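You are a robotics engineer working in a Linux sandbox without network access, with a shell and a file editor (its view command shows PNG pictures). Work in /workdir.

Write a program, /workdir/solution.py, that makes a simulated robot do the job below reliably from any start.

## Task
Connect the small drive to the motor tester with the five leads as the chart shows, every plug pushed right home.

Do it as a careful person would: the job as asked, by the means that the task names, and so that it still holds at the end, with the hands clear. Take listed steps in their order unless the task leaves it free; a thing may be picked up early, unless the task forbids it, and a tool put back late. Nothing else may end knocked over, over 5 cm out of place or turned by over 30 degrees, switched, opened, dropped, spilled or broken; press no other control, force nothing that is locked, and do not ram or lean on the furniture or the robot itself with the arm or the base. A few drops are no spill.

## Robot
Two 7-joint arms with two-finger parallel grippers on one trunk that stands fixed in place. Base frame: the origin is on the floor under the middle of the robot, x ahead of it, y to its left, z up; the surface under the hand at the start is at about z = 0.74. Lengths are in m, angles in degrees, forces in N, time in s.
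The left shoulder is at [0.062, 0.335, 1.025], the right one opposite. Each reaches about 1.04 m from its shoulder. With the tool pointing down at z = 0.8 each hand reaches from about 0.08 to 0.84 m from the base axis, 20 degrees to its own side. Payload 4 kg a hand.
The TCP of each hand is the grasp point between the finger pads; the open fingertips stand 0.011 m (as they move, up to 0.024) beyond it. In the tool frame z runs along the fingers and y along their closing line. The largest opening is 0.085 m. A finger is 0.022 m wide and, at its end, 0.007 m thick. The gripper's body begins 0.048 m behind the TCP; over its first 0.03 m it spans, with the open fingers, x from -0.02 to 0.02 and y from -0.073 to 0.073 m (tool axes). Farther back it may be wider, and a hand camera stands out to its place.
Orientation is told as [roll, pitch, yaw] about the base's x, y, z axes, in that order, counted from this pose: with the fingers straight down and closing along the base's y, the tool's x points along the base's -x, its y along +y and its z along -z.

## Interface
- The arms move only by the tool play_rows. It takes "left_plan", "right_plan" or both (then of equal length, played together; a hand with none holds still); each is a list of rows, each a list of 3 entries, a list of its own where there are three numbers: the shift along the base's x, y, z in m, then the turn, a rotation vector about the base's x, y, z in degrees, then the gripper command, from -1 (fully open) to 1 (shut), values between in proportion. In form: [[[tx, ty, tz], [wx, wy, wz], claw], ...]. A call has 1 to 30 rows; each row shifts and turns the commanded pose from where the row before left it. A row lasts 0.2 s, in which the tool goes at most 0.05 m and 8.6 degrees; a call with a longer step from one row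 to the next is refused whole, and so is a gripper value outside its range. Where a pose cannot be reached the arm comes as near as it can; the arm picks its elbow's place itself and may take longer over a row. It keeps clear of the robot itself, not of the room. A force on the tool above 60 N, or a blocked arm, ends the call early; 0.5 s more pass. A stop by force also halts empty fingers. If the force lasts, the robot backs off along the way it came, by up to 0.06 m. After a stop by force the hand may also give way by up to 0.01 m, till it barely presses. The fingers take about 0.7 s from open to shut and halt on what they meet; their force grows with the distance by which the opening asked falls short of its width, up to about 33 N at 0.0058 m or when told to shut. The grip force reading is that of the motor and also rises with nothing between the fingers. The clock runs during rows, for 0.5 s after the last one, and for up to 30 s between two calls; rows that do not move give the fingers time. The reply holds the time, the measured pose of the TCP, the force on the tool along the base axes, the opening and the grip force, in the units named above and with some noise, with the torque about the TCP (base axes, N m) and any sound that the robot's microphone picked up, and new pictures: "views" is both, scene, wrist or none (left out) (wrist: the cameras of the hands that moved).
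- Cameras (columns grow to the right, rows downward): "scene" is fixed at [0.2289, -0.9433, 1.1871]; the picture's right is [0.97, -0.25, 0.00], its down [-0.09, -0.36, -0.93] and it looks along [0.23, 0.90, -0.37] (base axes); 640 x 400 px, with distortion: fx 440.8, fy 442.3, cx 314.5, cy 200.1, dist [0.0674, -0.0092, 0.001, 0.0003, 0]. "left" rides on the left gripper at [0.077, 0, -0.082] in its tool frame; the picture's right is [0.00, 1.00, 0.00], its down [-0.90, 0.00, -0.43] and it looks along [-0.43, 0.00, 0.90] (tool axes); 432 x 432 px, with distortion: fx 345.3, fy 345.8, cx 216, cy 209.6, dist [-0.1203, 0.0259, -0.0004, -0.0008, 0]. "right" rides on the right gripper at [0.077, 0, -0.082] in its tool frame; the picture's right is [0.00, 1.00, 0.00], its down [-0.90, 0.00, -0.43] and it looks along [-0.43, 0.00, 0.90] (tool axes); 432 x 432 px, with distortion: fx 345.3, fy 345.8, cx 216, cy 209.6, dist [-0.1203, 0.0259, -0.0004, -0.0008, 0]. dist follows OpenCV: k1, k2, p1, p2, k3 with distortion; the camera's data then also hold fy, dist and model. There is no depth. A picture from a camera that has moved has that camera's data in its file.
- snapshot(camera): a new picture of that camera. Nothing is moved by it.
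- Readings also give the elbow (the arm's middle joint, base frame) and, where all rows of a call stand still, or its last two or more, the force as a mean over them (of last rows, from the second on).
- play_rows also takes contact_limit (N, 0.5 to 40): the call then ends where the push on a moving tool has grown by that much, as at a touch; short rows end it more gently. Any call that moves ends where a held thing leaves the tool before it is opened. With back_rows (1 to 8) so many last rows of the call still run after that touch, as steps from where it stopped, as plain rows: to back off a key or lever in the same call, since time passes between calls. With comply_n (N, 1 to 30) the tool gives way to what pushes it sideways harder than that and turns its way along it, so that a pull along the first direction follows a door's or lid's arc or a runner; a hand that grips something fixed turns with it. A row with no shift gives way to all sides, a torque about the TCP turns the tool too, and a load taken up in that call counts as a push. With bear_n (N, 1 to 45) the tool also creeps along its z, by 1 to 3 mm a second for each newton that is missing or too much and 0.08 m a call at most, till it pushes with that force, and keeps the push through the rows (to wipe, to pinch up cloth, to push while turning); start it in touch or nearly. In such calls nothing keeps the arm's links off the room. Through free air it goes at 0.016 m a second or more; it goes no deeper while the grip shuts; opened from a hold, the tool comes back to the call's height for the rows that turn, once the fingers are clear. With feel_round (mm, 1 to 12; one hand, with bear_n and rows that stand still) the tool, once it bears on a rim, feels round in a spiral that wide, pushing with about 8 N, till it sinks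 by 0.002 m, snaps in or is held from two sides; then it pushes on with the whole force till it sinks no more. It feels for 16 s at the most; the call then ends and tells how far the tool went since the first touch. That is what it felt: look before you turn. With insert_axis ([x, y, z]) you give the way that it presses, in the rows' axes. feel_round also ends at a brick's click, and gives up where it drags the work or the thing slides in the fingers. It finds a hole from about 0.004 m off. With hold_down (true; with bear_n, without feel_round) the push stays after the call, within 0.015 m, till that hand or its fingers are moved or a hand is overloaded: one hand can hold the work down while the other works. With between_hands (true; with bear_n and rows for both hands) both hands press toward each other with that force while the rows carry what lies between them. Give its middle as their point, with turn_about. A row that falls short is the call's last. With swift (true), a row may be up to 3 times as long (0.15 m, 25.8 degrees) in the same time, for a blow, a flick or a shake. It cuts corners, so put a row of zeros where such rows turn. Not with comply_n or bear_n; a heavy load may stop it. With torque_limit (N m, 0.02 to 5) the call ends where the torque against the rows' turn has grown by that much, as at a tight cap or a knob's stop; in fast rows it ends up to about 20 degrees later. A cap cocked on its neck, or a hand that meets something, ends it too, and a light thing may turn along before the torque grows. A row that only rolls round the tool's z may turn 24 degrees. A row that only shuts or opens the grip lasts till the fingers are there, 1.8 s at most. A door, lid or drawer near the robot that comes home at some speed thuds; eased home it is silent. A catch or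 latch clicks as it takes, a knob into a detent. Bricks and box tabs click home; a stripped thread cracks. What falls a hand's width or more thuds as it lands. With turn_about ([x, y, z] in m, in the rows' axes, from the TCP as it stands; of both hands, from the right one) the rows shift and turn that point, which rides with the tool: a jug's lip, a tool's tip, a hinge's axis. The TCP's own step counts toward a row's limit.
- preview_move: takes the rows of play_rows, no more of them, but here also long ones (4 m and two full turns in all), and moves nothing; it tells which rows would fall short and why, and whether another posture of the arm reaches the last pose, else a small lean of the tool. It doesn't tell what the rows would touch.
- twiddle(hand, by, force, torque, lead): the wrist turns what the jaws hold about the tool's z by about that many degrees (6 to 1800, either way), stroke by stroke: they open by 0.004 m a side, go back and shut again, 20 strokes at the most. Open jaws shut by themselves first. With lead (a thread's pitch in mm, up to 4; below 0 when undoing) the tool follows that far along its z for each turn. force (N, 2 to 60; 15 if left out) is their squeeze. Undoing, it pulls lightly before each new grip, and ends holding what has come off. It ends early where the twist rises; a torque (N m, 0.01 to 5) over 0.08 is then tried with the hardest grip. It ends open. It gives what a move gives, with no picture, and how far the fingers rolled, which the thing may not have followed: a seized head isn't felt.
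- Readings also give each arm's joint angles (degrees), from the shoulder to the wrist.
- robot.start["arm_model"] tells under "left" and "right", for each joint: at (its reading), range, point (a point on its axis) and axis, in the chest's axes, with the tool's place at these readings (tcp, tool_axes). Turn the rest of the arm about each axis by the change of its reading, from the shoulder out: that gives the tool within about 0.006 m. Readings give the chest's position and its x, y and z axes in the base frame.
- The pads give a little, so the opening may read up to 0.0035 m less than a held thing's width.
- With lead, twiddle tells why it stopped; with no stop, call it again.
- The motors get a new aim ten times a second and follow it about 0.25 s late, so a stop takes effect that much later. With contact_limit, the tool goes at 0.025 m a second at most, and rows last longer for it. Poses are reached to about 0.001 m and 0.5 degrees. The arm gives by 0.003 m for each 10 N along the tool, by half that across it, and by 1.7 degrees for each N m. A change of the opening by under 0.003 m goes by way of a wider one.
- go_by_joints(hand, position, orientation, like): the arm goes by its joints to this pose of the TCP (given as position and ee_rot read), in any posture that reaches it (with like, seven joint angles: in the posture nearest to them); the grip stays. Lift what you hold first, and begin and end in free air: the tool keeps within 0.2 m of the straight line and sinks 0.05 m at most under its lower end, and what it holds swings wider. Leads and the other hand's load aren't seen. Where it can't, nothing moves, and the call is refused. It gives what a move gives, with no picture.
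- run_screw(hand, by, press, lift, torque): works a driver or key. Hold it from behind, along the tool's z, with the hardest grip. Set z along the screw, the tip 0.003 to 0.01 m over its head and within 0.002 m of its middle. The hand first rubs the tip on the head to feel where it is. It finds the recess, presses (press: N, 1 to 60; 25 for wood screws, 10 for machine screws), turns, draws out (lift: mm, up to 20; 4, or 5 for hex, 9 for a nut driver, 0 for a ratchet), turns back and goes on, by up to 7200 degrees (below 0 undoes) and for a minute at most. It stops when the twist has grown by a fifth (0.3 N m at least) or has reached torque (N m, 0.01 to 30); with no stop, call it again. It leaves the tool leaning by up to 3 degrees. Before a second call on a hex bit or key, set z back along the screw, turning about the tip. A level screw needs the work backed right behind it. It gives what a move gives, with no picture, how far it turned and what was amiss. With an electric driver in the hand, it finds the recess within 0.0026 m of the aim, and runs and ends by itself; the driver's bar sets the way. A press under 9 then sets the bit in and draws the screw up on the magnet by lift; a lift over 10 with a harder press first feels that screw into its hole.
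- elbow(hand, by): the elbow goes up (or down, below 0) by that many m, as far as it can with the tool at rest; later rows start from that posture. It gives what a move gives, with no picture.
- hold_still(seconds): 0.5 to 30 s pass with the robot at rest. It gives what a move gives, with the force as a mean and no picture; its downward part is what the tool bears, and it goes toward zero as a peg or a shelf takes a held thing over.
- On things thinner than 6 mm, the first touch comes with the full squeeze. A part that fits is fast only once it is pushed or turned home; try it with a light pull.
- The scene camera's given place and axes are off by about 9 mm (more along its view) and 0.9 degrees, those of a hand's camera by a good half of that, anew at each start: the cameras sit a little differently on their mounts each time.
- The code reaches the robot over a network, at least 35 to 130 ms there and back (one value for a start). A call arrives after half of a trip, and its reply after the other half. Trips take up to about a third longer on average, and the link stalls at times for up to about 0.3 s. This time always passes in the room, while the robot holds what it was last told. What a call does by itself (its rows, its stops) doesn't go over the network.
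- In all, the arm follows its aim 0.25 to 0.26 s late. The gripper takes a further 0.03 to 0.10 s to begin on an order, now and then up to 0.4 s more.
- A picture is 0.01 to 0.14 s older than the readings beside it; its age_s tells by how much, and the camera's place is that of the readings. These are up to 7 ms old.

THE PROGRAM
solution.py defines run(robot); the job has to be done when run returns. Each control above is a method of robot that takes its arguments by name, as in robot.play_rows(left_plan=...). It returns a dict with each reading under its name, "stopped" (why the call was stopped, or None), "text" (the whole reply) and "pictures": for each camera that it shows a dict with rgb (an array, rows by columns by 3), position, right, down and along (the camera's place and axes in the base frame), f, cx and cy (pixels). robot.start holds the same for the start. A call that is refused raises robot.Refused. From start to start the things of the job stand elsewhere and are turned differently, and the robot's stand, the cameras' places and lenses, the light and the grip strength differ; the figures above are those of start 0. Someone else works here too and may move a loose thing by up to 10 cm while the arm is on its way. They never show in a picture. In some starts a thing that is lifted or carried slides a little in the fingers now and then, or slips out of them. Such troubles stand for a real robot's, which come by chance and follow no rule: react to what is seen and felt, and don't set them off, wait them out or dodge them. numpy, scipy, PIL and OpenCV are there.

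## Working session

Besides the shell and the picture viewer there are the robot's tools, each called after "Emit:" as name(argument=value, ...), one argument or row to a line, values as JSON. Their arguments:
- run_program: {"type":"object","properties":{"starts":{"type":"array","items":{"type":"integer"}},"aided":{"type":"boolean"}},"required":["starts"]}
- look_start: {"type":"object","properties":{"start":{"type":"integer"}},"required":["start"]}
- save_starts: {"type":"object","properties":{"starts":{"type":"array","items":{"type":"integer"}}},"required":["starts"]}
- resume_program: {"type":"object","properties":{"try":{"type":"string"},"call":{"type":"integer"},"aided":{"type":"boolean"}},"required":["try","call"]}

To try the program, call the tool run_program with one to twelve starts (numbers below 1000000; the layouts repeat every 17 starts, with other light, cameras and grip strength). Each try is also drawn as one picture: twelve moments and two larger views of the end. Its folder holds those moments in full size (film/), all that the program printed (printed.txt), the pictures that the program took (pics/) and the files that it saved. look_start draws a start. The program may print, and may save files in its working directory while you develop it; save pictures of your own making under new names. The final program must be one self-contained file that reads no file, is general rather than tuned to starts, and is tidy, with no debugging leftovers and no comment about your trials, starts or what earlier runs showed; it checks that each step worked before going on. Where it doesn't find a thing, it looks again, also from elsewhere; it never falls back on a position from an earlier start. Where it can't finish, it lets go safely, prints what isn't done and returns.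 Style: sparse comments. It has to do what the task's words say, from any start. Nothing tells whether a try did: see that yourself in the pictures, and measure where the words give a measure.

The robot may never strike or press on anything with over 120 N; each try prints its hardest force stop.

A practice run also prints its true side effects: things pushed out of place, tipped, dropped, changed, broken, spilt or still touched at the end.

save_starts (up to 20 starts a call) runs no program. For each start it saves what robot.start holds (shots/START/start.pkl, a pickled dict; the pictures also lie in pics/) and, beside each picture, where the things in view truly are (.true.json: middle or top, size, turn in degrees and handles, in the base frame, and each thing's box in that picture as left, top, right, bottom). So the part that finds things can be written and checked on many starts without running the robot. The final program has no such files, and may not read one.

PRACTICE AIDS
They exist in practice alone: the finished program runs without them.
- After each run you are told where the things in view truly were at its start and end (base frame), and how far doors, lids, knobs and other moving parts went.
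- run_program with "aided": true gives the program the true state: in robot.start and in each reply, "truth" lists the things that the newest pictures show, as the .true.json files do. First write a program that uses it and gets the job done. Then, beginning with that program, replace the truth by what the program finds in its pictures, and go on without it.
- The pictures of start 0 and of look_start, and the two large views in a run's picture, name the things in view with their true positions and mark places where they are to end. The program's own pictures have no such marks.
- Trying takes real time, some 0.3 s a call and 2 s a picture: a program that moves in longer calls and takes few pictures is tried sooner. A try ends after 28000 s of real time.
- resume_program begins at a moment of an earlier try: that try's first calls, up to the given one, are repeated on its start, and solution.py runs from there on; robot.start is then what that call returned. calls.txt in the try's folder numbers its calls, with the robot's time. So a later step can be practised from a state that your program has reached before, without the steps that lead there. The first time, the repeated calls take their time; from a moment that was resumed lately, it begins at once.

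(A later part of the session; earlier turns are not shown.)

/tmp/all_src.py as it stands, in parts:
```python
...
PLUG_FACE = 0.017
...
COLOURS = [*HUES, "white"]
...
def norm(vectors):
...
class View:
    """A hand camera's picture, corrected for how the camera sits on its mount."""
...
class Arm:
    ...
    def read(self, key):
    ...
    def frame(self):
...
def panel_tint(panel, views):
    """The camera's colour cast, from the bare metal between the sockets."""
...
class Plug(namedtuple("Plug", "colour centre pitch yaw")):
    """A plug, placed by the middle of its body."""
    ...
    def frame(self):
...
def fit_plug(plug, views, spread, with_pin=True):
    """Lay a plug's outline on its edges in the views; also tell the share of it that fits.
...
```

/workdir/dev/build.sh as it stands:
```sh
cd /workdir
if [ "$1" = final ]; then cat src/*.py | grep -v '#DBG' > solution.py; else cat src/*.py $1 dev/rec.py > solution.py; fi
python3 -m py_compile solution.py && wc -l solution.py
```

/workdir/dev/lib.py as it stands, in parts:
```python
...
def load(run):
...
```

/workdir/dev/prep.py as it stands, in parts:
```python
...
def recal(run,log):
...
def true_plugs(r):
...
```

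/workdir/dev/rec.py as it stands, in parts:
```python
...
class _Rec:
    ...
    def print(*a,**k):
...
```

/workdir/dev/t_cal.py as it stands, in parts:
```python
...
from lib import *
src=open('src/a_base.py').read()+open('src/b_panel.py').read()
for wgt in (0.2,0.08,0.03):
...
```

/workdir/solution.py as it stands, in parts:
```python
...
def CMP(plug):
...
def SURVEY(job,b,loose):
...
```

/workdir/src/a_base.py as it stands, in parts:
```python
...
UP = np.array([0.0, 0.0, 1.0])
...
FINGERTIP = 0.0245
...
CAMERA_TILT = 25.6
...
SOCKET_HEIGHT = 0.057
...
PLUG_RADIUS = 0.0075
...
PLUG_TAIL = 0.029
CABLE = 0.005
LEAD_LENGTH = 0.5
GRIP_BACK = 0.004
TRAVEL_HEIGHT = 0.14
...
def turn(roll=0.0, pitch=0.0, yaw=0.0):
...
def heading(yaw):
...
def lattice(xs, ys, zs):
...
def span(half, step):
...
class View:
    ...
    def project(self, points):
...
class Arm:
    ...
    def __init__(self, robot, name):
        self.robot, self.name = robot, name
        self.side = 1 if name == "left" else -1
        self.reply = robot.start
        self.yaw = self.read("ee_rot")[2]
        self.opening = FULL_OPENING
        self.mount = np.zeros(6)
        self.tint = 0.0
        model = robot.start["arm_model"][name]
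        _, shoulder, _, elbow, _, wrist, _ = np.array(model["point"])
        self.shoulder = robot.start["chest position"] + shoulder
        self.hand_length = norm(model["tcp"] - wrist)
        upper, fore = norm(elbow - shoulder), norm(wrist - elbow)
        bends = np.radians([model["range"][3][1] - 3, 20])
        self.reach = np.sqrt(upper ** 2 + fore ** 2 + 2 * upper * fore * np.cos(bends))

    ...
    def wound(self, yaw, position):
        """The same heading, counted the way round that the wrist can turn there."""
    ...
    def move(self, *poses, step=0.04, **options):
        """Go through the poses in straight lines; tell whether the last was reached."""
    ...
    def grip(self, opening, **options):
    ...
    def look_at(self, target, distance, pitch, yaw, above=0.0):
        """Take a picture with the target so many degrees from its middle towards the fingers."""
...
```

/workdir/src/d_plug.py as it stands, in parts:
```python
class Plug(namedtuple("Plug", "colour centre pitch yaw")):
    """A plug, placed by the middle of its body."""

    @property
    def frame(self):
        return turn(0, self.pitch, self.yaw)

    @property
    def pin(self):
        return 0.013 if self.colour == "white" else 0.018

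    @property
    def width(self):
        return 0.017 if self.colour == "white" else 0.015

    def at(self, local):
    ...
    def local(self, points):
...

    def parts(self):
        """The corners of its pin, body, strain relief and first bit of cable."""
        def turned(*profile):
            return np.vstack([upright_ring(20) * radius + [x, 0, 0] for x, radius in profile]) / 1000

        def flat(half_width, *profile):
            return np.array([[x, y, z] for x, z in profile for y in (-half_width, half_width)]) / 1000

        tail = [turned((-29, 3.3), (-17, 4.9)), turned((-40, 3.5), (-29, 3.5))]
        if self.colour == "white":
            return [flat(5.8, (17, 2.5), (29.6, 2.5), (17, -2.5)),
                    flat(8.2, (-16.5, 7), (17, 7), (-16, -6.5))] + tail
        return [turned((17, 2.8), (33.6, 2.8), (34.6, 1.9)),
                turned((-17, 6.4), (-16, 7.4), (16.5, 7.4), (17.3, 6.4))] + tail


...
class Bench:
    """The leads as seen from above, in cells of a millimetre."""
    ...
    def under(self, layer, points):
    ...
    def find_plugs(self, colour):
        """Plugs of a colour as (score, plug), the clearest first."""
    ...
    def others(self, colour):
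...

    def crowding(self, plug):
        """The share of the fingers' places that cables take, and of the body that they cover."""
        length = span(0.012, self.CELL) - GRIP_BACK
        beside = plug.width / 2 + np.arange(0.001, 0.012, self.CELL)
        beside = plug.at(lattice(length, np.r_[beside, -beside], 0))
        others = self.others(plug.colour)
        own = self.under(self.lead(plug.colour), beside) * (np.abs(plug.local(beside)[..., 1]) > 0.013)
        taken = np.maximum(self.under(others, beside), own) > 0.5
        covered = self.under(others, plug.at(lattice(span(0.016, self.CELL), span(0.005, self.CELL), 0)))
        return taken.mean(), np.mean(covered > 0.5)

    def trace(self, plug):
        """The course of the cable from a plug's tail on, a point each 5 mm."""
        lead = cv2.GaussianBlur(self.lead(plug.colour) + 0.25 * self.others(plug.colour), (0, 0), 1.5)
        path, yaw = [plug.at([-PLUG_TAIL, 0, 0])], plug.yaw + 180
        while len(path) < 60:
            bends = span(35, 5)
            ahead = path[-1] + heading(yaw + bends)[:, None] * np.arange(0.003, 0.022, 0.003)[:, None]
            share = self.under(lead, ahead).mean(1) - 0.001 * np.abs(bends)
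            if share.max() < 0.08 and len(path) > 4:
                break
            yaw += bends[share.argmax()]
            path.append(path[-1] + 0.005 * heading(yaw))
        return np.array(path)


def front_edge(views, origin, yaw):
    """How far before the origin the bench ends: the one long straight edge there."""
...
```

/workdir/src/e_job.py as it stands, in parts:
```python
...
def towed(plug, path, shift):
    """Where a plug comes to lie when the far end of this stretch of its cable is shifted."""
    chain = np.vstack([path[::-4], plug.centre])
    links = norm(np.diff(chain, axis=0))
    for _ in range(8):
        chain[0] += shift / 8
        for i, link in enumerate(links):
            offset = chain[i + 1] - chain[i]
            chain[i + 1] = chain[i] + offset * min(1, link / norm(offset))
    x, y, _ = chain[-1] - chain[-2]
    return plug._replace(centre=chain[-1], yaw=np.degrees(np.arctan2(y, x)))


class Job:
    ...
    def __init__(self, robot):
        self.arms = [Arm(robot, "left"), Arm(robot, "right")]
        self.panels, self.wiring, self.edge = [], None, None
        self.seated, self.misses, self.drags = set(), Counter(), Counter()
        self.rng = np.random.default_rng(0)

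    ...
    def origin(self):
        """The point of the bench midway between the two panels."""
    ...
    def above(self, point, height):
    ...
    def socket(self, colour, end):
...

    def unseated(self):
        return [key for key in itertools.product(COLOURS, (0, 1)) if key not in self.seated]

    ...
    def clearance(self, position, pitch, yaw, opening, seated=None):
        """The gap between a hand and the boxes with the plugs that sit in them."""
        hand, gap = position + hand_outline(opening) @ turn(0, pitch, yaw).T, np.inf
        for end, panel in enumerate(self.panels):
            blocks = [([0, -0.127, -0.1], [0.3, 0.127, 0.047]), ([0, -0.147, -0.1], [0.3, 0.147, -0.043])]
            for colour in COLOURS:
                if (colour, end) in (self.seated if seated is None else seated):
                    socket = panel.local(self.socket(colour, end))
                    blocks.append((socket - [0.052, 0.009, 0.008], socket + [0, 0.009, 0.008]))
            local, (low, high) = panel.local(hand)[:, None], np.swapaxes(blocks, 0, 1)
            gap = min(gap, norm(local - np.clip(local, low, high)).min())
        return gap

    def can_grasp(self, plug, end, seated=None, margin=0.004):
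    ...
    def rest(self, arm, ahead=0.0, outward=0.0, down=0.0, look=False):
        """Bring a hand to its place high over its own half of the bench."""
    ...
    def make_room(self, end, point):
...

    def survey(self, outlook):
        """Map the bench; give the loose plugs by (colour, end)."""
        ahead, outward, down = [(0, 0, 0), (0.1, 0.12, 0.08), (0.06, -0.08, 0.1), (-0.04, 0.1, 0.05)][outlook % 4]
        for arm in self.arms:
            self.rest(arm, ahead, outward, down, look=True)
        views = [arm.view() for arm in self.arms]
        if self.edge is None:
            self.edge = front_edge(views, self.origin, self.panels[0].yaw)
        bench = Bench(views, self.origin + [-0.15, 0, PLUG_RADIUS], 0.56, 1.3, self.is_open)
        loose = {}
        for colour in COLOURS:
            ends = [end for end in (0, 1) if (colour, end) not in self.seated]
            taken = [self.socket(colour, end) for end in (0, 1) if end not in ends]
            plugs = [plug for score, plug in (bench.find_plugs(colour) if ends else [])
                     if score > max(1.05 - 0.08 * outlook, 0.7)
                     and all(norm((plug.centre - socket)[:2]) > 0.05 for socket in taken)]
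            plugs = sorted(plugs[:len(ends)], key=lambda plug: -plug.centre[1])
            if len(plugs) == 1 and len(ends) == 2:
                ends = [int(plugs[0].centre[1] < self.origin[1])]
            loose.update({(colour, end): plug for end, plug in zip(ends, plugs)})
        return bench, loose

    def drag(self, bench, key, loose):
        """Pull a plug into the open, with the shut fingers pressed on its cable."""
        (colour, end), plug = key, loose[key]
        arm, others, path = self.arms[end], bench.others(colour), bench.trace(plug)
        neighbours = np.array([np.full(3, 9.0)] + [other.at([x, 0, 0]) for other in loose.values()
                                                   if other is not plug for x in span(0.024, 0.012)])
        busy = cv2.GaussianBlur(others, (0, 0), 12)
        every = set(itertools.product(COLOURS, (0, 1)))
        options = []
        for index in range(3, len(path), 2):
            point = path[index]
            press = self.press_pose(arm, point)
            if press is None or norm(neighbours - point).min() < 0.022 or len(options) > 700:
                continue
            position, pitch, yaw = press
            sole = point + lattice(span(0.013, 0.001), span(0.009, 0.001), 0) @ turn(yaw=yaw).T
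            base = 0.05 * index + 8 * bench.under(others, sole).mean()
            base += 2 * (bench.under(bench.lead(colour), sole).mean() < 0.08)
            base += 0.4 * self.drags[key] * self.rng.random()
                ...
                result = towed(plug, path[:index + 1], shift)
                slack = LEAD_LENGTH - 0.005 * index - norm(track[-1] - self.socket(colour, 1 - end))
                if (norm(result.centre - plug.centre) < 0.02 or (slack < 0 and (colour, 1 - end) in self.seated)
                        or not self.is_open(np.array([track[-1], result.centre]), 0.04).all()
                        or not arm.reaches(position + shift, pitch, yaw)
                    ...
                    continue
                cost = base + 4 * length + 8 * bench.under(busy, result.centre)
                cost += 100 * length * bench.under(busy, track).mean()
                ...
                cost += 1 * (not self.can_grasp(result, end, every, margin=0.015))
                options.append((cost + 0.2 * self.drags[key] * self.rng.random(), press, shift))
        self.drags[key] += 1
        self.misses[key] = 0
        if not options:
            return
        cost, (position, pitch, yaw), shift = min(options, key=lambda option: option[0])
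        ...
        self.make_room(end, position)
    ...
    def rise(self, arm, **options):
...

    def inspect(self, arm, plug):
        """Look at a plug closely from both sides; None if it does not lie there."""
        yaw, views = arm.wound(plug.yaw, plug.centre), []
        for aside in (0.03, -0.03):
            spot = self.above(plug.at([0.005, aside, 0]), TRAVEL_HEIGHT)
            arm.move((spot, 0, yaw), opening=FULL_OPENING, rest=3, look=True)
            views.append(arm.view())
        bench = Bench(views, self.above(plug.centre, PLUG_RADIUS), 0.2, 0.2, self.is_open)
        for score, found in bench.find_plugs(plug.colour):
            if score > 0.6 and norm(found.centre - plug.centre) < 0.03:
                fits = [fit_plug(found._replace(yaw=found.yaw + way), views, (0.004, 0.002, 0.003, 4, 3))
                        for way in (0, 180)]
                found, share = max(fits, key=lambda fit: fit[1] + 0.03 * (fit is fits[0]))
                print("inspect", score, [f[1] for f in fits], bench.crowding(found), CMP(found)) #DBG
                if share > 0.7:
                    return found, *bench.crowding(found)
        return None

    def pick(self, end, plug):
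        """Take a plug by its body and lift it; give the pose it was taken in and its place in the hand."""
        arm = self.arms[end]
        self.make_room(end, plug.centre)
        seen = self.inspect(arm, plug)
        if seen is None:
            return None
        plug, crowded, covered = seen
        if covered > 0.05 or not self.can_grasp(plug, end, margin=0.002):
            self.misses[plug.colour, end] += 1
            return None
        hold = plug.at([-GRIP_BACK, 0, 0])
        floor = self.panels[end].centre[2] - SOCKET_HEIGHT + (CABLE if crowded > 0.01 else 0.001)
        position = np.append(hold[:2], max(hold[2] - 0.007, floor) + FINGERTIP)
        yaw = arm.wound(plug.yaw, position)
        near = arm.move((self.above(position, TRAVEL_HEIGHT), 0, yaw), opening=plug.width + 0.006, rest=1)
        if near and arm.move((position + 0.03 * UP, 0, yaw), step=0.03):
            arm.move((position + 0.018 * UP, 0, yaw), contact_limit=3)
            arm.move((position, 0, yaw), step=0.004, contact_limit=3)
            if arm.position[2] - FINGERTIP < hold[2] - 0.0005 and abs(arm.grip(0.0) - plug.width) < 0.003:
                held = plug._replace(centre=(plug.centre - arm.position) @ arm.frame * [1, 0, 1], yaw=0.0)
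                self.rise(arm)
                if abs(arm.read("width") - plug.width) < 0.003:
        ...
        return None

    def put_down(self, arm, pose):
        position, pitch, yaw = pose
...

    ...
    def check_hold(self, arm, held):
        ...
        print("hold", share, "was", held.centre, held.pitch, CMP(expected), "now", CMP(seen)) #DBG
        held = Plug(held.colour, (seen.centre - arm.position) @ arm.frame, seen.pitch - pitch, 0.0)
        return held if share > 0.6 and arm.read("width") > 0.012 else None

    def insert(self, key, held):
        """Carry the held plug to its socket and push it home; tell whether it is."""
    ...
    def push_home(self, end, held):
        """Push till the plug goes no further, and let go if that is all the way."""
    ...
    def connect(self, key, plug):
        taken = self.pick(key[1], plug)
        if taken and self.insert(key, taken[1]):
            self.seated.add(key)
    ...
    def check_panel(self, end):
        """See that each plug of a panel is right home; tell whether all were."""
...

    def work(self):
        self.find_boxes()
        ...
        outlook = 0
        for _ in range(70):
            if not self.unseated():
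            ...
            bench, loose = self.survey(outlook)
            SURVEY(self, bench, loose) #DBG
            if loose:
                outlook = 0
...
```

View /tmp/lay.png

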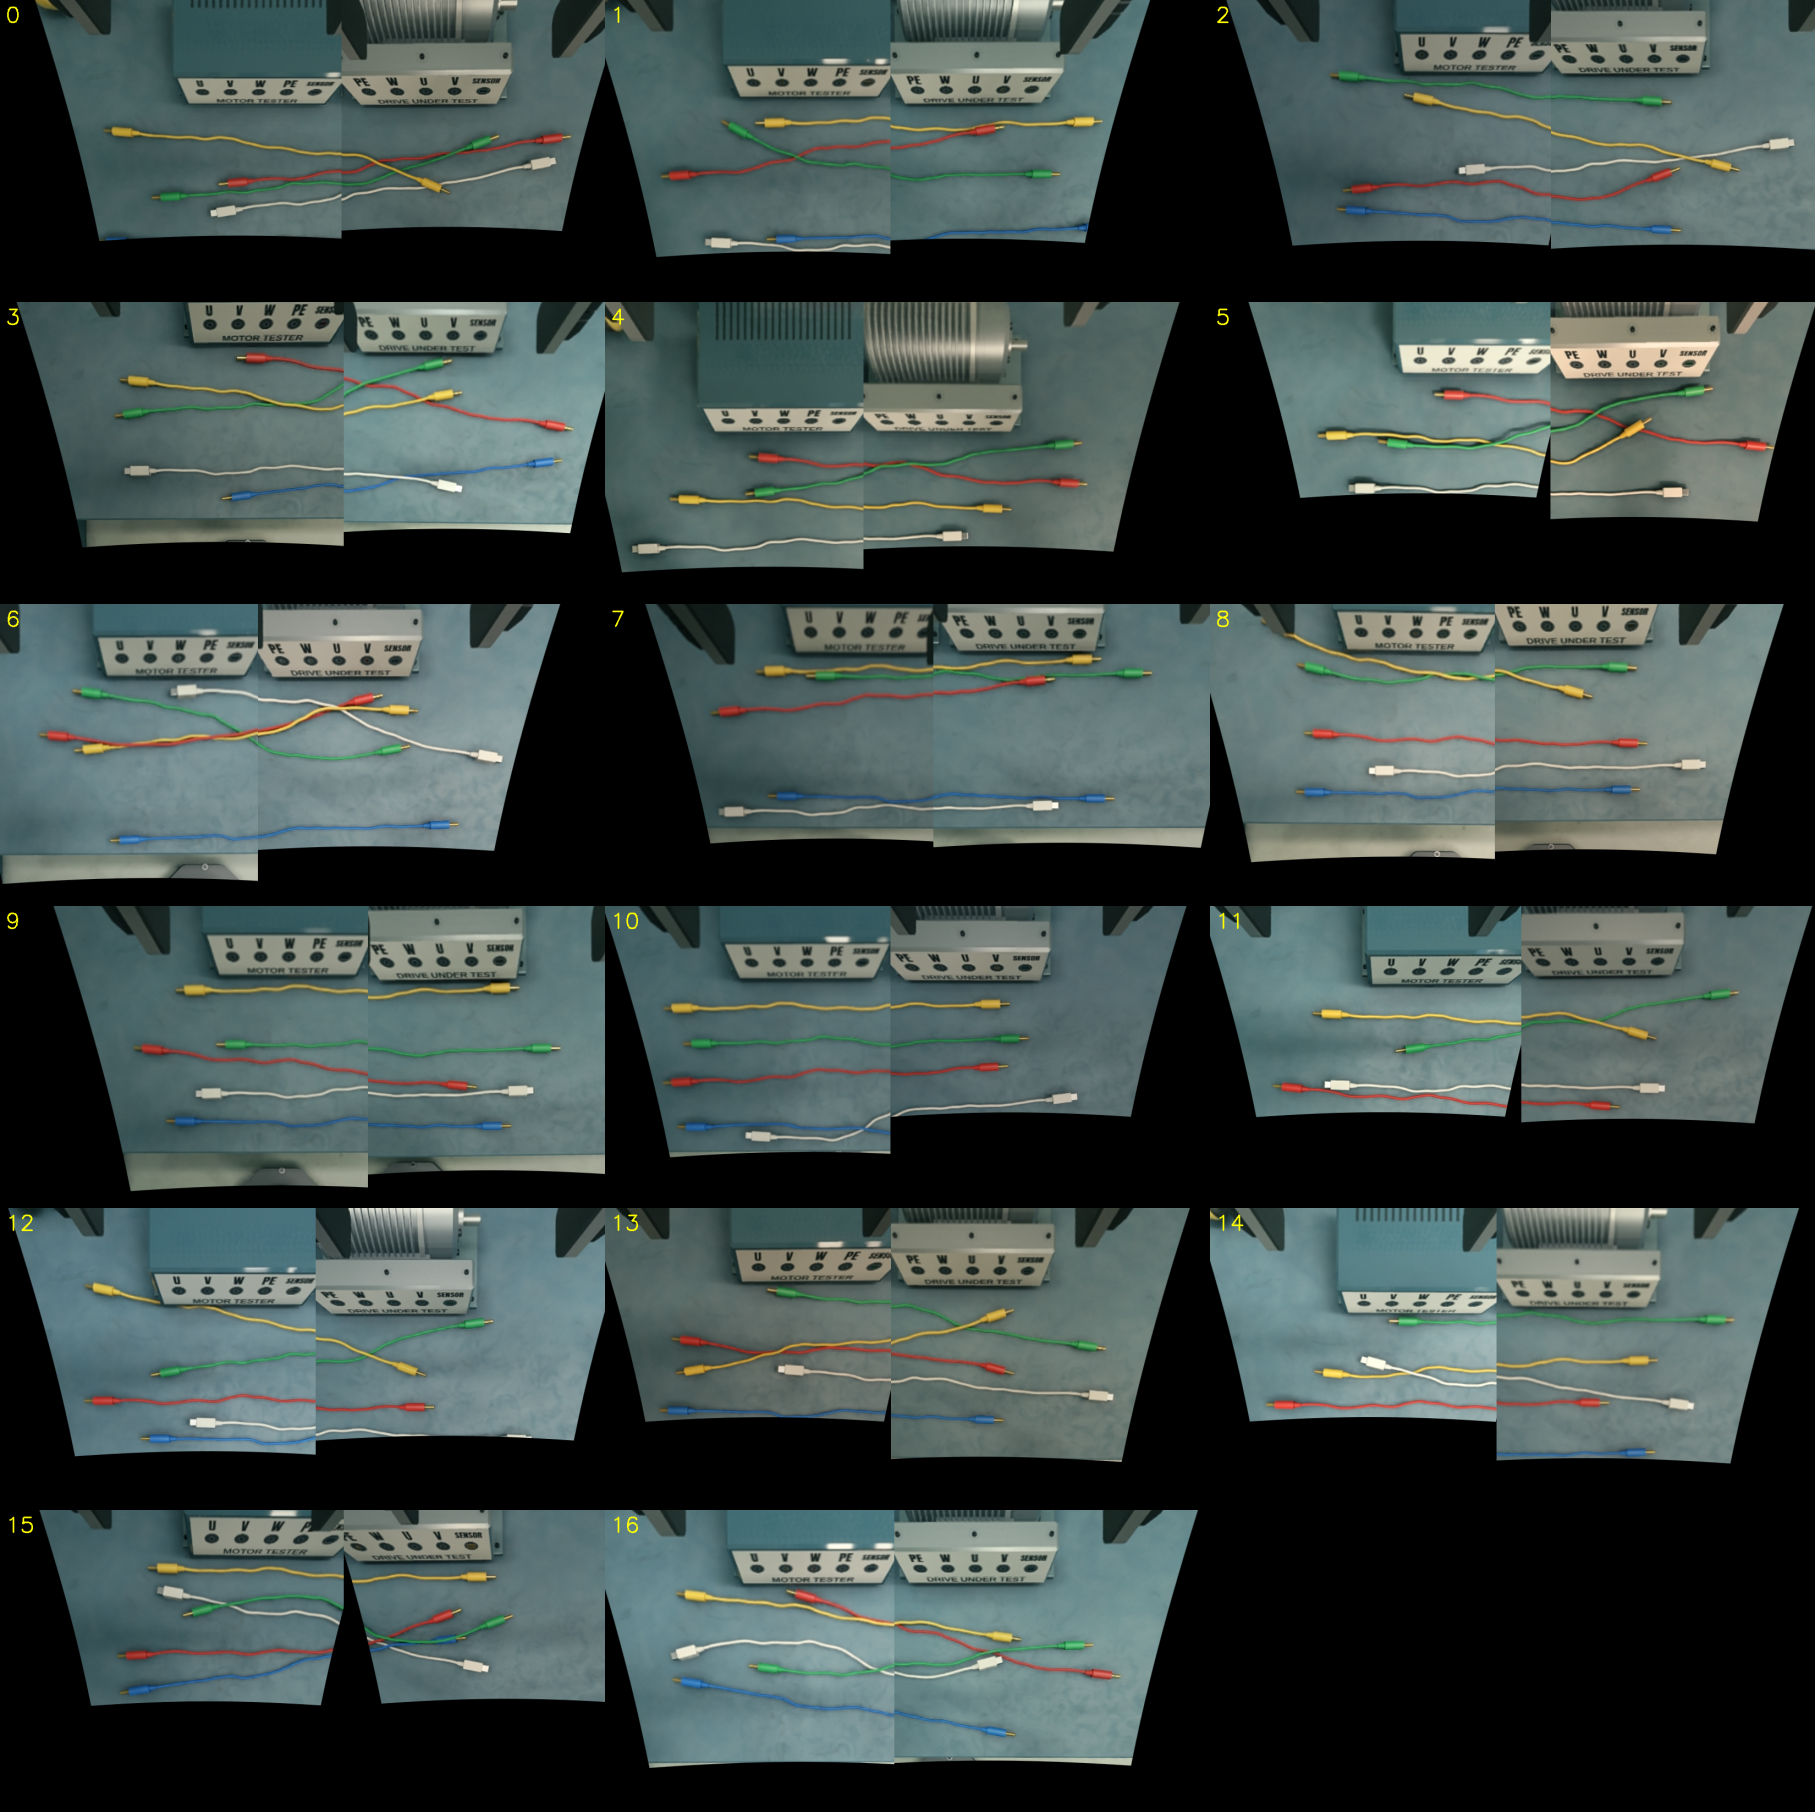

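View /tmp/b.png

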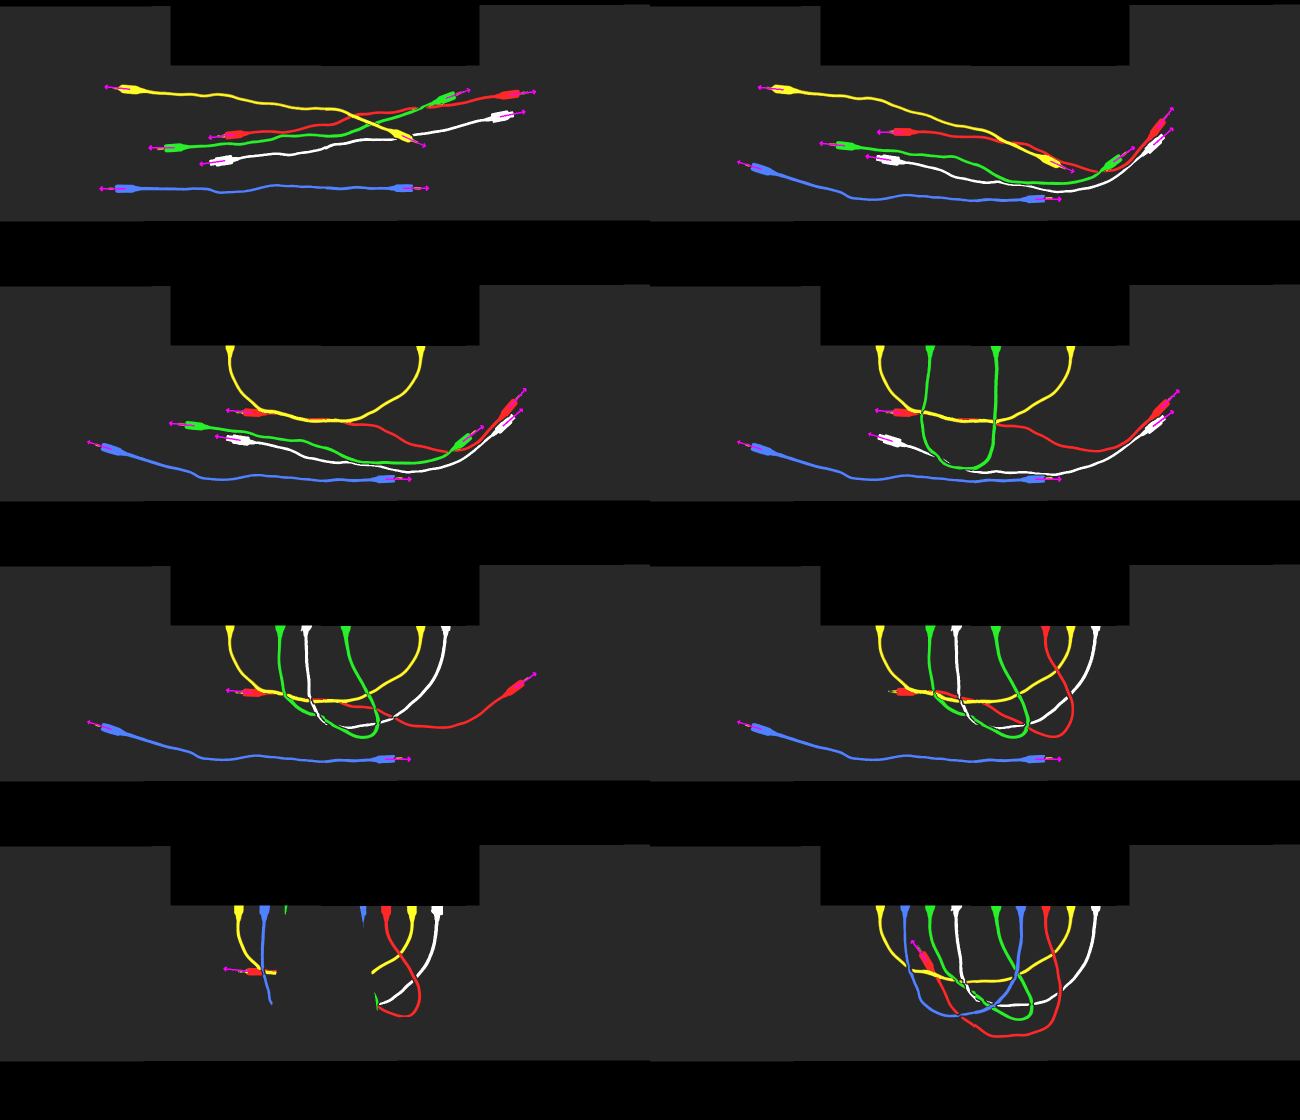

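View /workdir/runs/008_start0/film.png

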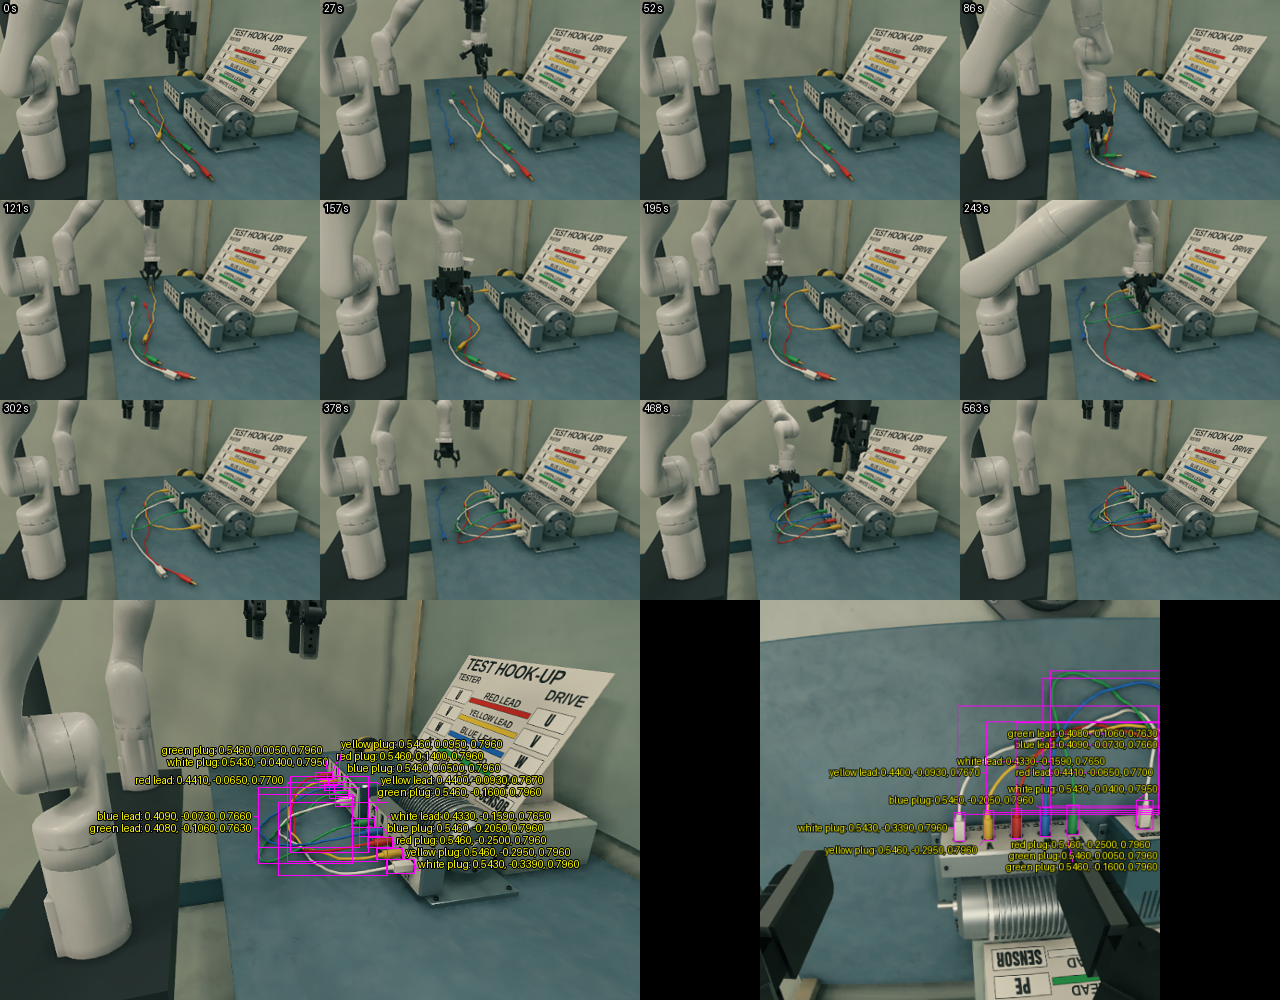

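```bash
cd /workdir && cat > dev/t_sit.py <<'E'
exec(open('/workdir/dev/prep.py').read())
import time
from collections import defaultdict
W=[dict(red=0,yellow=1,blue=2,green=3,white=4),dict(green=0,blue=1,red=2,yellow=3,white=4)]
R=defaultdict(list)
for run in sys.argv[1:]:
    log=load(run); C=recal(run,log); cal={h:(m,panel_tint(pn,vs)) for h,(pn,m,vs) in C.items()}; n=0
    for i,(nm,k,r) in enumerate(log[:420]):
        if not r or i<20: continue
        for h in (r.get('pictures') or {}):
            if h=='scene' or r[h+'_position'][2]<1.14: continue
            v=View(r['pictures'][h],*cal[h]); pn=C[h][0]; end=int(h=='right'); T=true_plugs(r)
            for c in COLOURS:
                home=Plug(c,pn.sockets[W[end][c]]-PLUG_FACE*pn.frame[:,0],0.0,pn.yaw)
                t=time.time(); p,sh=fit_plug(home,[v],(0.003,0.0007,0.0007,0.7,1),False); dt=time.time()-t
                there=any(t['name'].startswith(c) and norm(t['centre']-home.centre)<0.01 for t in T)
                R[c,there].append(round(sh,2))
for k in sorted(R): a=sorted(R[k]); print(k,len(a),np.array(a[:5]),np.array(a[-5:]))
print(dt)
E
python3 dev/t_sit.py runs/008_start0 runs/008_start7; grep -o "heard[^'\"]*" runs/008*/moves.txt | cut -d: -f2- | sed 's/[0-9.]*//g' | sort | uniq -c
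```

```text
      4 heard: pop
      1 heard: pop, pop
     24 heard: snap
      1 heard: thudTraceback (most recent call last):
  File "/workdir/dev/t_sit.py", line 11, in <module>
    if h=='scene' or r[h+'_position'][2]<1.14: continue
                     ~^^^^^^^^^^^^^^^
KeyError: 'left_position'
```

```bash
cd /workdir && sed -i "s/if h=='scene' or r\[h+'_position'\]\[2\]<1.14: continue/if h=='scene' or r['pictures'][h]['position'][2]<1.22: continue/" dev/t_sit.py && python3 dev/t_sit.py runs/008_start0 runs/008_start7
```

```text
('blue', False) 52 [0. 0. 0. 0. 0.] [0.17 0.17 0.18 0.21 0.22]
('blue', True) 47 [1. 1. 1. 1. 1.] [1. 1. 1. 1. 1.]
('green', False) 36 [0. 0. 0. 0. 0.] [0.03 0.03 0.05 0.05 0.07]
('green', True) 63 [1. 1. 1. 1. 1.] [1. 1. 1. 1. 1.]
('red', False) 41 [0. 0. 0. 0. 0.] [0.   0.   0.   0.   0.05]
('red', True) 58 [1. 1. 1. 1. 1.] [1. 1. 1. 1. 1.]
('white', False) 51 [0.18 0.18 0.18 0.2  0.2 ] [0.28 0.46 0.46 0.47 0.47]
('white', True) 48 [0.98 0.98 0.98 0.98 1.  ] [1. 1. 1. 1. 1.]
('yellow', False) 27 [0. 0. 0. 0. 0.] [0.07 0.07 0.08 0.08 0.08]
('yellow', True) 72 [1. 1. 1. 1. 1.] [1. 1. 1. 1. 1.]
0.0859060287475586
```

```bash
cd /workdir && cp -r src src_v1 && python3 - <<'E'
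import re
def sub(f,a,b):
    s=open(f).read(); assert s.count(a)==1,(f,a,s.count(a)); open(f,'w').write(s.replace(a,b))
def between(f,a,b,new):
    s=open(f).read(); i=s.index(a); j=s.index(b,i); open(f,'w').write(s[:i]+new+s[j:])
A,D,J='src/a_base.py','src/d_plug.py','src/e_job.py'
sub(A,'[3][1] - 3, 20]','[3][1] - 1, 20]')
between(D,'    def crowding(self, plug):','    def trace(','''    def taken(self, layer, points):
        return np.mean(self.under(layer, points) > 0.5)

''')
sub(D,'''    """A plug, placed by the middle of its body."""
''','''    """A plug, placed by the middle of its body."""

    TOP = lattice(span(0.016, 0.001), span(0.005, 0.001), 0)
    FLANKS = lattice(span(0.012, 0.001) - GRIP_BACK, np.r_[-19:-8, 9:20] / 1000, 0)
    JAWS = lattice(span(0.015, 0.001) - GRIP_BACK, np.r_[-10:-4, 5:11] / 1000, 0)
''')
sub(D,'''    def parts(self):''','''    def hems_in(self, other):
        """Whether it lies where a finger has to go to take the other plug."""
        x, y, _ = other.local(self.at(lattice(span(0.016, 0.004), 0, 0))).T
        return np.any((np.abs(x + GRIP_BACK) < 0.014) & (np.abs(y) < 0.026))

    def parts(self):''')
sub(J,'min(1, link / norm(offset))','link / max(link, norm(offset))')
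sub(J,'''        self.rng = np''','''        self.last_seen = {}
        self.rng = np''')
sub(J,'''    def unseated(self):''','''    def loop(self, colour):
        """Where a lead will hang once both its plugs are in: about half an ellipse."""
        axis = self.panels[0].frame[:, 0]
        left, right = (self.socket(colour, end) - (PLUG_FACE + PLUG_TAIL) * axis for end in (0, 1))
        depth = np.sqrt(max(0.192 * LEAD_LENGTH ** 2 - norm(left - right) ** 2 / 4, 0))
        axes = [(left - right) / 2, -depth * axis, UP]
        return (left + right) / 2 + heading(np.arange(0.0, 181, 3)) @ axes

    def unseated(self):''')
between(J,'    def survey(self','    def drag(','''    def in_socket(self, key, views):
        """The plug as it sits in its socket, right home or not; None if it is not seen there."""
        panel = self.panels[key[1]]
        for out, droop in [(0, 0.7), (0.011, 3)]:
            centre = self.socket(*key) - (PLUG_FACE + out) * panel.frame[:, 0]
            plug, share = fit_plug(Plug(key[0], centre, 0.0, panel.yaw), views,
                                   (0.004, 0.0007, 0.0007, droop, 1), with_pin=False)
            if share > 0.75:
                return plug
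        return None

    def survey(self, outlook):
        """Map the bench; give the loose plugs by (colour, end)."""
        shifts = [(0, 0, 0), (0.1, 0.12, 0.08), (0.06, -0.08, 0.1), (-0.04, 0.1, 0.05)]
        for arm in self.arms:
            self.rest(arm, *shifts[outlook % 4], look=True)
        views = [arm.view() for arm in self.arms]
        for end, view in enumerate(views if outlook == 0 else []):
            keys = [(colour, end) for colour in COLOURS]
            if any(bool(self.in_socket(key, [view])) != (key in self.seated) for key in keys):
                self.check_panel(end)
        if self.edge is None:
            self.edge = front_edge(views, self.origin, self.panels[0].yaw)
        bench = Bench(views, self.origin + [-0.15, 0, PLUG_RADIUS], 0.56, 1.3, self.is_open)
        loose = {}
        for colour in COLOURS:
            ends = [end for end in (0, 1) if (colour, end) not in self.seated]
            sockets = np.array([self.socket(colour, end) for end in (0, 1) if end not in ends])
            plugs = [plug for score, plug in (bench.find_plugs(colour) if ends else [])
                     if score > max(1.05 - 0.08 * outlook, 0.7)
                     and all(norm((plug.centre - socket)[:2]) > 0.035 for socket in sockets)]
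            plugs = sorted(plugs[:len(ends)], key=lambda plug: -plug.centre[1])
            if len(plugs) == 1 and len(ends) == 2:
                ends = [int(plugs[0].centre[1] < self.origin[1])]
            loose.update({(colour, end): plug for end, plug in zip(ends, plugs)})
        SURVEY(self, bench, loose) #DBG
        self.last_seen.update(loose)
        return bench, {key: self.last_seen[key] for key in self.unseated() if key in self.last_seen}

''')
between(J,'        every = set(','        options = []','''        every = set(itertools.product(COLOURS, (0, 1)))
        raised = np.array([np.full(3, 9.0)] + [self.above(self.socket(*other), PLUG_RADIUS) - [x, 0, 0]
                                               for other in self.seated for x in (0.05, 0.08, 0.11)])
''')
between(J,'                cost = base + 4','                options.append','''                cost = base + 8 * length + 3 * bench.under(busy, result.centre)
                cost += 150 * length * bench.under(busy, track).mean()
                cost += 2 * (norm(track[:, None] - neighbours).min() < 0.025)
                cost += 3 * (norm(track[:, None] - raised).min() < 0.04)
                cost += 2 * (norm(neighbours - result.centre).min() < 0.035)
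                cost += 5 * (not self.can_grasp(result, end, margin=0.014))
                cost += 0.3 * (not self.can_grasp(result, end, every, margin=0.01))
''')
sub(J,'''        self.misses[key] = 0
''','''        self.misses[key] = 0
        del self.last_seen[key]
''')
between(J,'    def inspect(self','    def put_down','''    def inspect(self, arm, plug):
        """Look down on a plug from two places; give it with their maps, or None if it is gone."""
        yaw = arm.wound(plug.yaw, plug.centre)
        views = [arm.look_at(plug.at([-GRIP_BACK, aside, 0]), 0.23, 12, yaw, 12 - CAMERA_TILT)
                 for aside in (0.03, -0.03)]
        maps = [Bench([view], plug.centre, 0.22, 0.22, self.is_open) for view in views]
        sights = []
        for bench in maps:
            sights += [(score, found) for score, found in bench.find_plugs(plug.colour)
                       if score > 0.5 and norm(found.centre - plug.centre) < 0.045][:1]
        if not sights:
            print("inspect: nothing") #DBG
            return None
        guesses = [found for _, found in sorted(sights, key=lambda sight: -sight[0])]
        if len(sights) == 2:
            eyes = np.array([view.eye for view in views])
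            spots = np.array([found.centre for _, found in sights])
            base = eyes[0] - eyes[1]
            part = base @ base / (base @ (base - spots[0] + spots[1]))
            guesses[1] = guesses[0]._replace(centre=np.mean(eyes + part * (spots - eyes), 0))
        guesses += [guess._replace(yaw=guess.yaw + 180) for guess in guesses]
        fits = [fit_plug(guess, views, (0.004, 0.002, 0.003, 4, 3)) for guess in guesses]
        found, share = max(fits, key=lambda fit: fit[1] + 0.02 * (fit is fits[0]))
        print("inspect", np.round([s for s, _ in sights], 2), np.round([f[1] for f in fits], 2), CMP(found)) #DBG
        if found.centre[2] < plug.centre[2] + 0.002 and abs(found.pitch) < 4:
            found = found._replace(centre=self.above(found.centre, PLUG_RADIUS), pitch=0.0)
        return (found, maps) if share > 0.65 else None

    def way_in(self, end, plug, maps):
        """Where the hand comes down and where it grips; None if it cannot get at the plug.

        A cable across the plug is pushed back off it, and the fingertips stay over one beside it.
        """
        def taken(zone):
            return min(bench.taken(bench.others(plug.colour), plug.at(zone)) for bench in maps)

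        hold = plug.at([-GRIP_BACK, 0, 0])
        floor = self.panels[end].centre[2] - SOCKET_HEIGHT
        floor += CABLE if taken(plug.FLANKS) > 0.01 else 0.001
        position = np.append(hold[:2], max(hold[2] - 0.007, floor) + FINGERTIP)
        print("way_in", taken(plug.FLANKS), taken(plug.TOP)) #DBG
        if not self.can_grasp(plug, end, margin=0.002):
            return None
        if taken(plug.TOP) < 0.05:
            return position, position
        for ahead in np.outer(np.arange(0.015, 0.07, 0.01), [1, 0, 0]):
            if taken(plug.JAWS + ahead) < 0.02 and self.can_grasp(plug._replace(centre=plug.at(ahead)), end):
                print("ahead", ahead) #DBG
                return position + turn(yaw=plug.yaw) @ ahead, position
        return None

    def pick(self, end, plug):
        """Take a plug by its body and lift it; give the pose it was taken in and its place in the hand."""
        arm = self.arms[end]
        self.make_room(end, plug.centre)
        seen = self.inspect(arm, plug)
        if seen is None:
            return None
        plug, way = seen[0], self.way_in(end, *seen)
        if way is None:
            self.misses[plug.colour, end] += 1
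            return None
        (landing, position), yaw = way, arm.wound(plug.yaw, plug.centre)
        if arm.move((self.above(landing, TRAVEL_HEIGHT), 0, yaw), opening=plug.width + 0.006, rest=3):
            arm.move((landing + 0.03 * UP, 0, yaw), step=0.03)
            arm.move((landing + 0.018 * UP, 0, yaw), contact_limit=5)
            arm.move((landing, 0, yaw), (position, 0, yaw), step=0.004, contact_limit=5)
            held = plug._replace(centre=(plug.centre - arm.position) @ arm.frame * [1, 0, 1], yaw=0.0)
            x, _, z = held.at([-GRIP_BACK, 0, 0])
            if abs(x) < 0.006 and z > 0.001 - FINGERTIP and plug.is_gripped(arm.grip(0.0)):
                self.rise(arm)
                if plug.is_gripped(arm.read("width")):
                    return (position, 0, yaw), held
            print("pick failed", x, z + FINGERTIP, arm.read("width"), arm.position[2]) #DBG
            arm.grip(max(arm.read("width"), plug.width) + 0.004)
        self.rise(arm)
        return None

''')
sub(D,'''    def hems_in(''','''    def is_gripped(self, opening):
        return 0.0135 < opening < self.width + 0.0018

    def hems_in(''')
between(J,'        held = Plug(held.colour, (seen.centre','    def insert(','''        ends = lattice([-PLUG_FACE, PLUG_FACE + held.pin], 0, 0)
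        slid = np.abs(view.project(seen.at(ends)) - view.project(expected.at(ends)))[:, 1].max()
        print("slid px", round(slid, 1)) #DBG
        if slid < 4:
            seen = expected._replace(centre=expected.at(expected.local(seen.centre) * [0, 1, 0]))
        held = Plug(held.colour, (seen.centre - arm.position) @ arm.frame, seen.pitch - pitch, 0.0)
        return held if share > 0.55 and arm.read("width") > 0.012 else None

''')
sub(J,'''        taken = self.pick(key[1], plug)
''','''        del self.last_seen[key]
        taken = self.pick(key[1], plug)
''')
between(J,'        for colour in COLOURS:\n            home = Plug','    def work(','''        for key in itertools.product(COLOURS, [end]):
            home = Plug(key[0], self.socket(*key) - PLUG_FACE * panel.frame[:, 0], 0.0, panel.yaw)
            plug = self.in_socket(key, views)
            print("check", key, plug and (home.local(plug.centre), CMP(plug))) #DBG
            if plug and home.local(plug.centre)[0] > -0.002:
                self.seated.add(key)
            elif plug or key in self.seated:
                good = False
                self.seated.discard(key)
                if self.push_again(end, plug or home):
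                    self.seated.add(key)
        self.rest(arm)
        return good

    def push_again(self, end, plug):
        """Take hold of a plug in its socket and push it home; tell whether it was there."""
        arm, held = self.arms[end], Plug(plug.colour, np.array([GRIP_BACK, 0, -0.018]), 0.0, 0.0)
        position = plug.centre - turn(yaw=plug.yaw) @ held.centre
        arm.move((self.above(position, TRAVEL_HEIGHT), 0, plug.yaw), opening=plug.width + 0.009, rest=2)
        there = arm.move((position, 0, plug.yaw), contact_limit=5) and plug.is_gripped(arm.grip(0.0))
        if not (there and self.push_home(end, held)):
            arm.grip(plug.width + 0.009)
            self.rise(arm)
        return there

    def hindrance(self, bench, loose, colour, key):
        """How much a lead is in the way of taking another's plug: as it lies, and once connected."""
        plug, lead = loose[key], bench.lead(colour)
        now = 0.3 * (bench.taken(lead, plug.at(plug.FLANKS)) > 0.01)
        now += 2 * (bench.taken(lead, plug.at(plug.TOP)) > 0.05)
        now += 5 * any(other.colour == colour and other.hems_in(plug) for other in loose.values())
        gap = norm((self.loop(colour) - plug.centre)[:, :2]).min()
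        barred = not self.can_grasp(plug, key[1], {(colour, 0), (colour, 1)})
        return now, 2 * np.exp(-(gap / 0.035) ** 2) + 4 * barred

    def next_lead(self, bench, loose):
        """The first lead of the order in which they are least in each other's way."""
        costs = Counter()
        colours = [colour for colour in COLOURS if (colour, 0) in loose or (colour, 1) in loose]
        for colour, (key, plug) in itertools.product(colours, loose.items()):
            if colour != plug.colour:
                now, later = self.hindrance(bench, loose, colour, key)
                begun = (plug.colour, 1 - key[1]) in self.seated
                costs[plug.colour, colour] += now + 0.5 * max(self.drags[key] - 3, 0)
                costs[colour, plug.colour] += later + 0.5 * begun + 0.2 * (plug.centre - self.origin)[0]
        order = min(itertools.permutations(colours),
                    key=lambda order: sum(costs[pair] for pair in itertools.combinations(order, 2)))
        print("order", order, round(sum(costs[pair] for pair in itertools.combinations(order, 2)), 2)) #DBG
        return order[0]

    def next_step(self, bench, loose):
        """Free a plug that no hand gets at, or else connect the next one."""
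        def hemmed_in(key):
            return any(plug.hems_in(loose[key]) for other, plug in loose.items() if other != key)

        def pull(key):
            partner = loose.get((key[0], 1 - key[1]), loose[key])
            return norm(partner.centre - self.socket(*key))

        ready = {key: plug for key, plug in loose.items() if self.can_grasp(plug, key[1])}
        walled = [key for key in loose if key not in ready and (self.drags[key] < 3 or not ready)]
        if walled:
            key = min(walled, key=lambda key: loose[key].centre[0] + 0.03 * self.drags[key])
        else:
            colour = self.next_lead(bench, ready)
            key = min((key for key in ready if key[0] == colour),
                      key=lambda key: pull(key) + hemmed_in(key) + 0.2 * self.misses[key])
        print("next", key, loose[key].centre, loose[key].yaw) #DBG
        if walled or self.misses[key] >= 3 or (hemmed_in(key) and self.drags[key] % 3 < 2):
            self.drag(bench, key, loose)
        else:
            self.connect(key, loose[key])

''')
sub(J,'''            SURVEY(self, bench, loose) #DBG
            if loose''','''            if loose''')
sub(J,'range(70)','range(36)')
sub(J,'self.misses[plug.colour, end] += 1','self.misses[plug.colour, end] += 2')
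E
sh dev/build.sh; python3 -m pyflakes solution.py 2>&1 | head
```

```text
1197 solution.py
python3.13: No module named pyflakes
```

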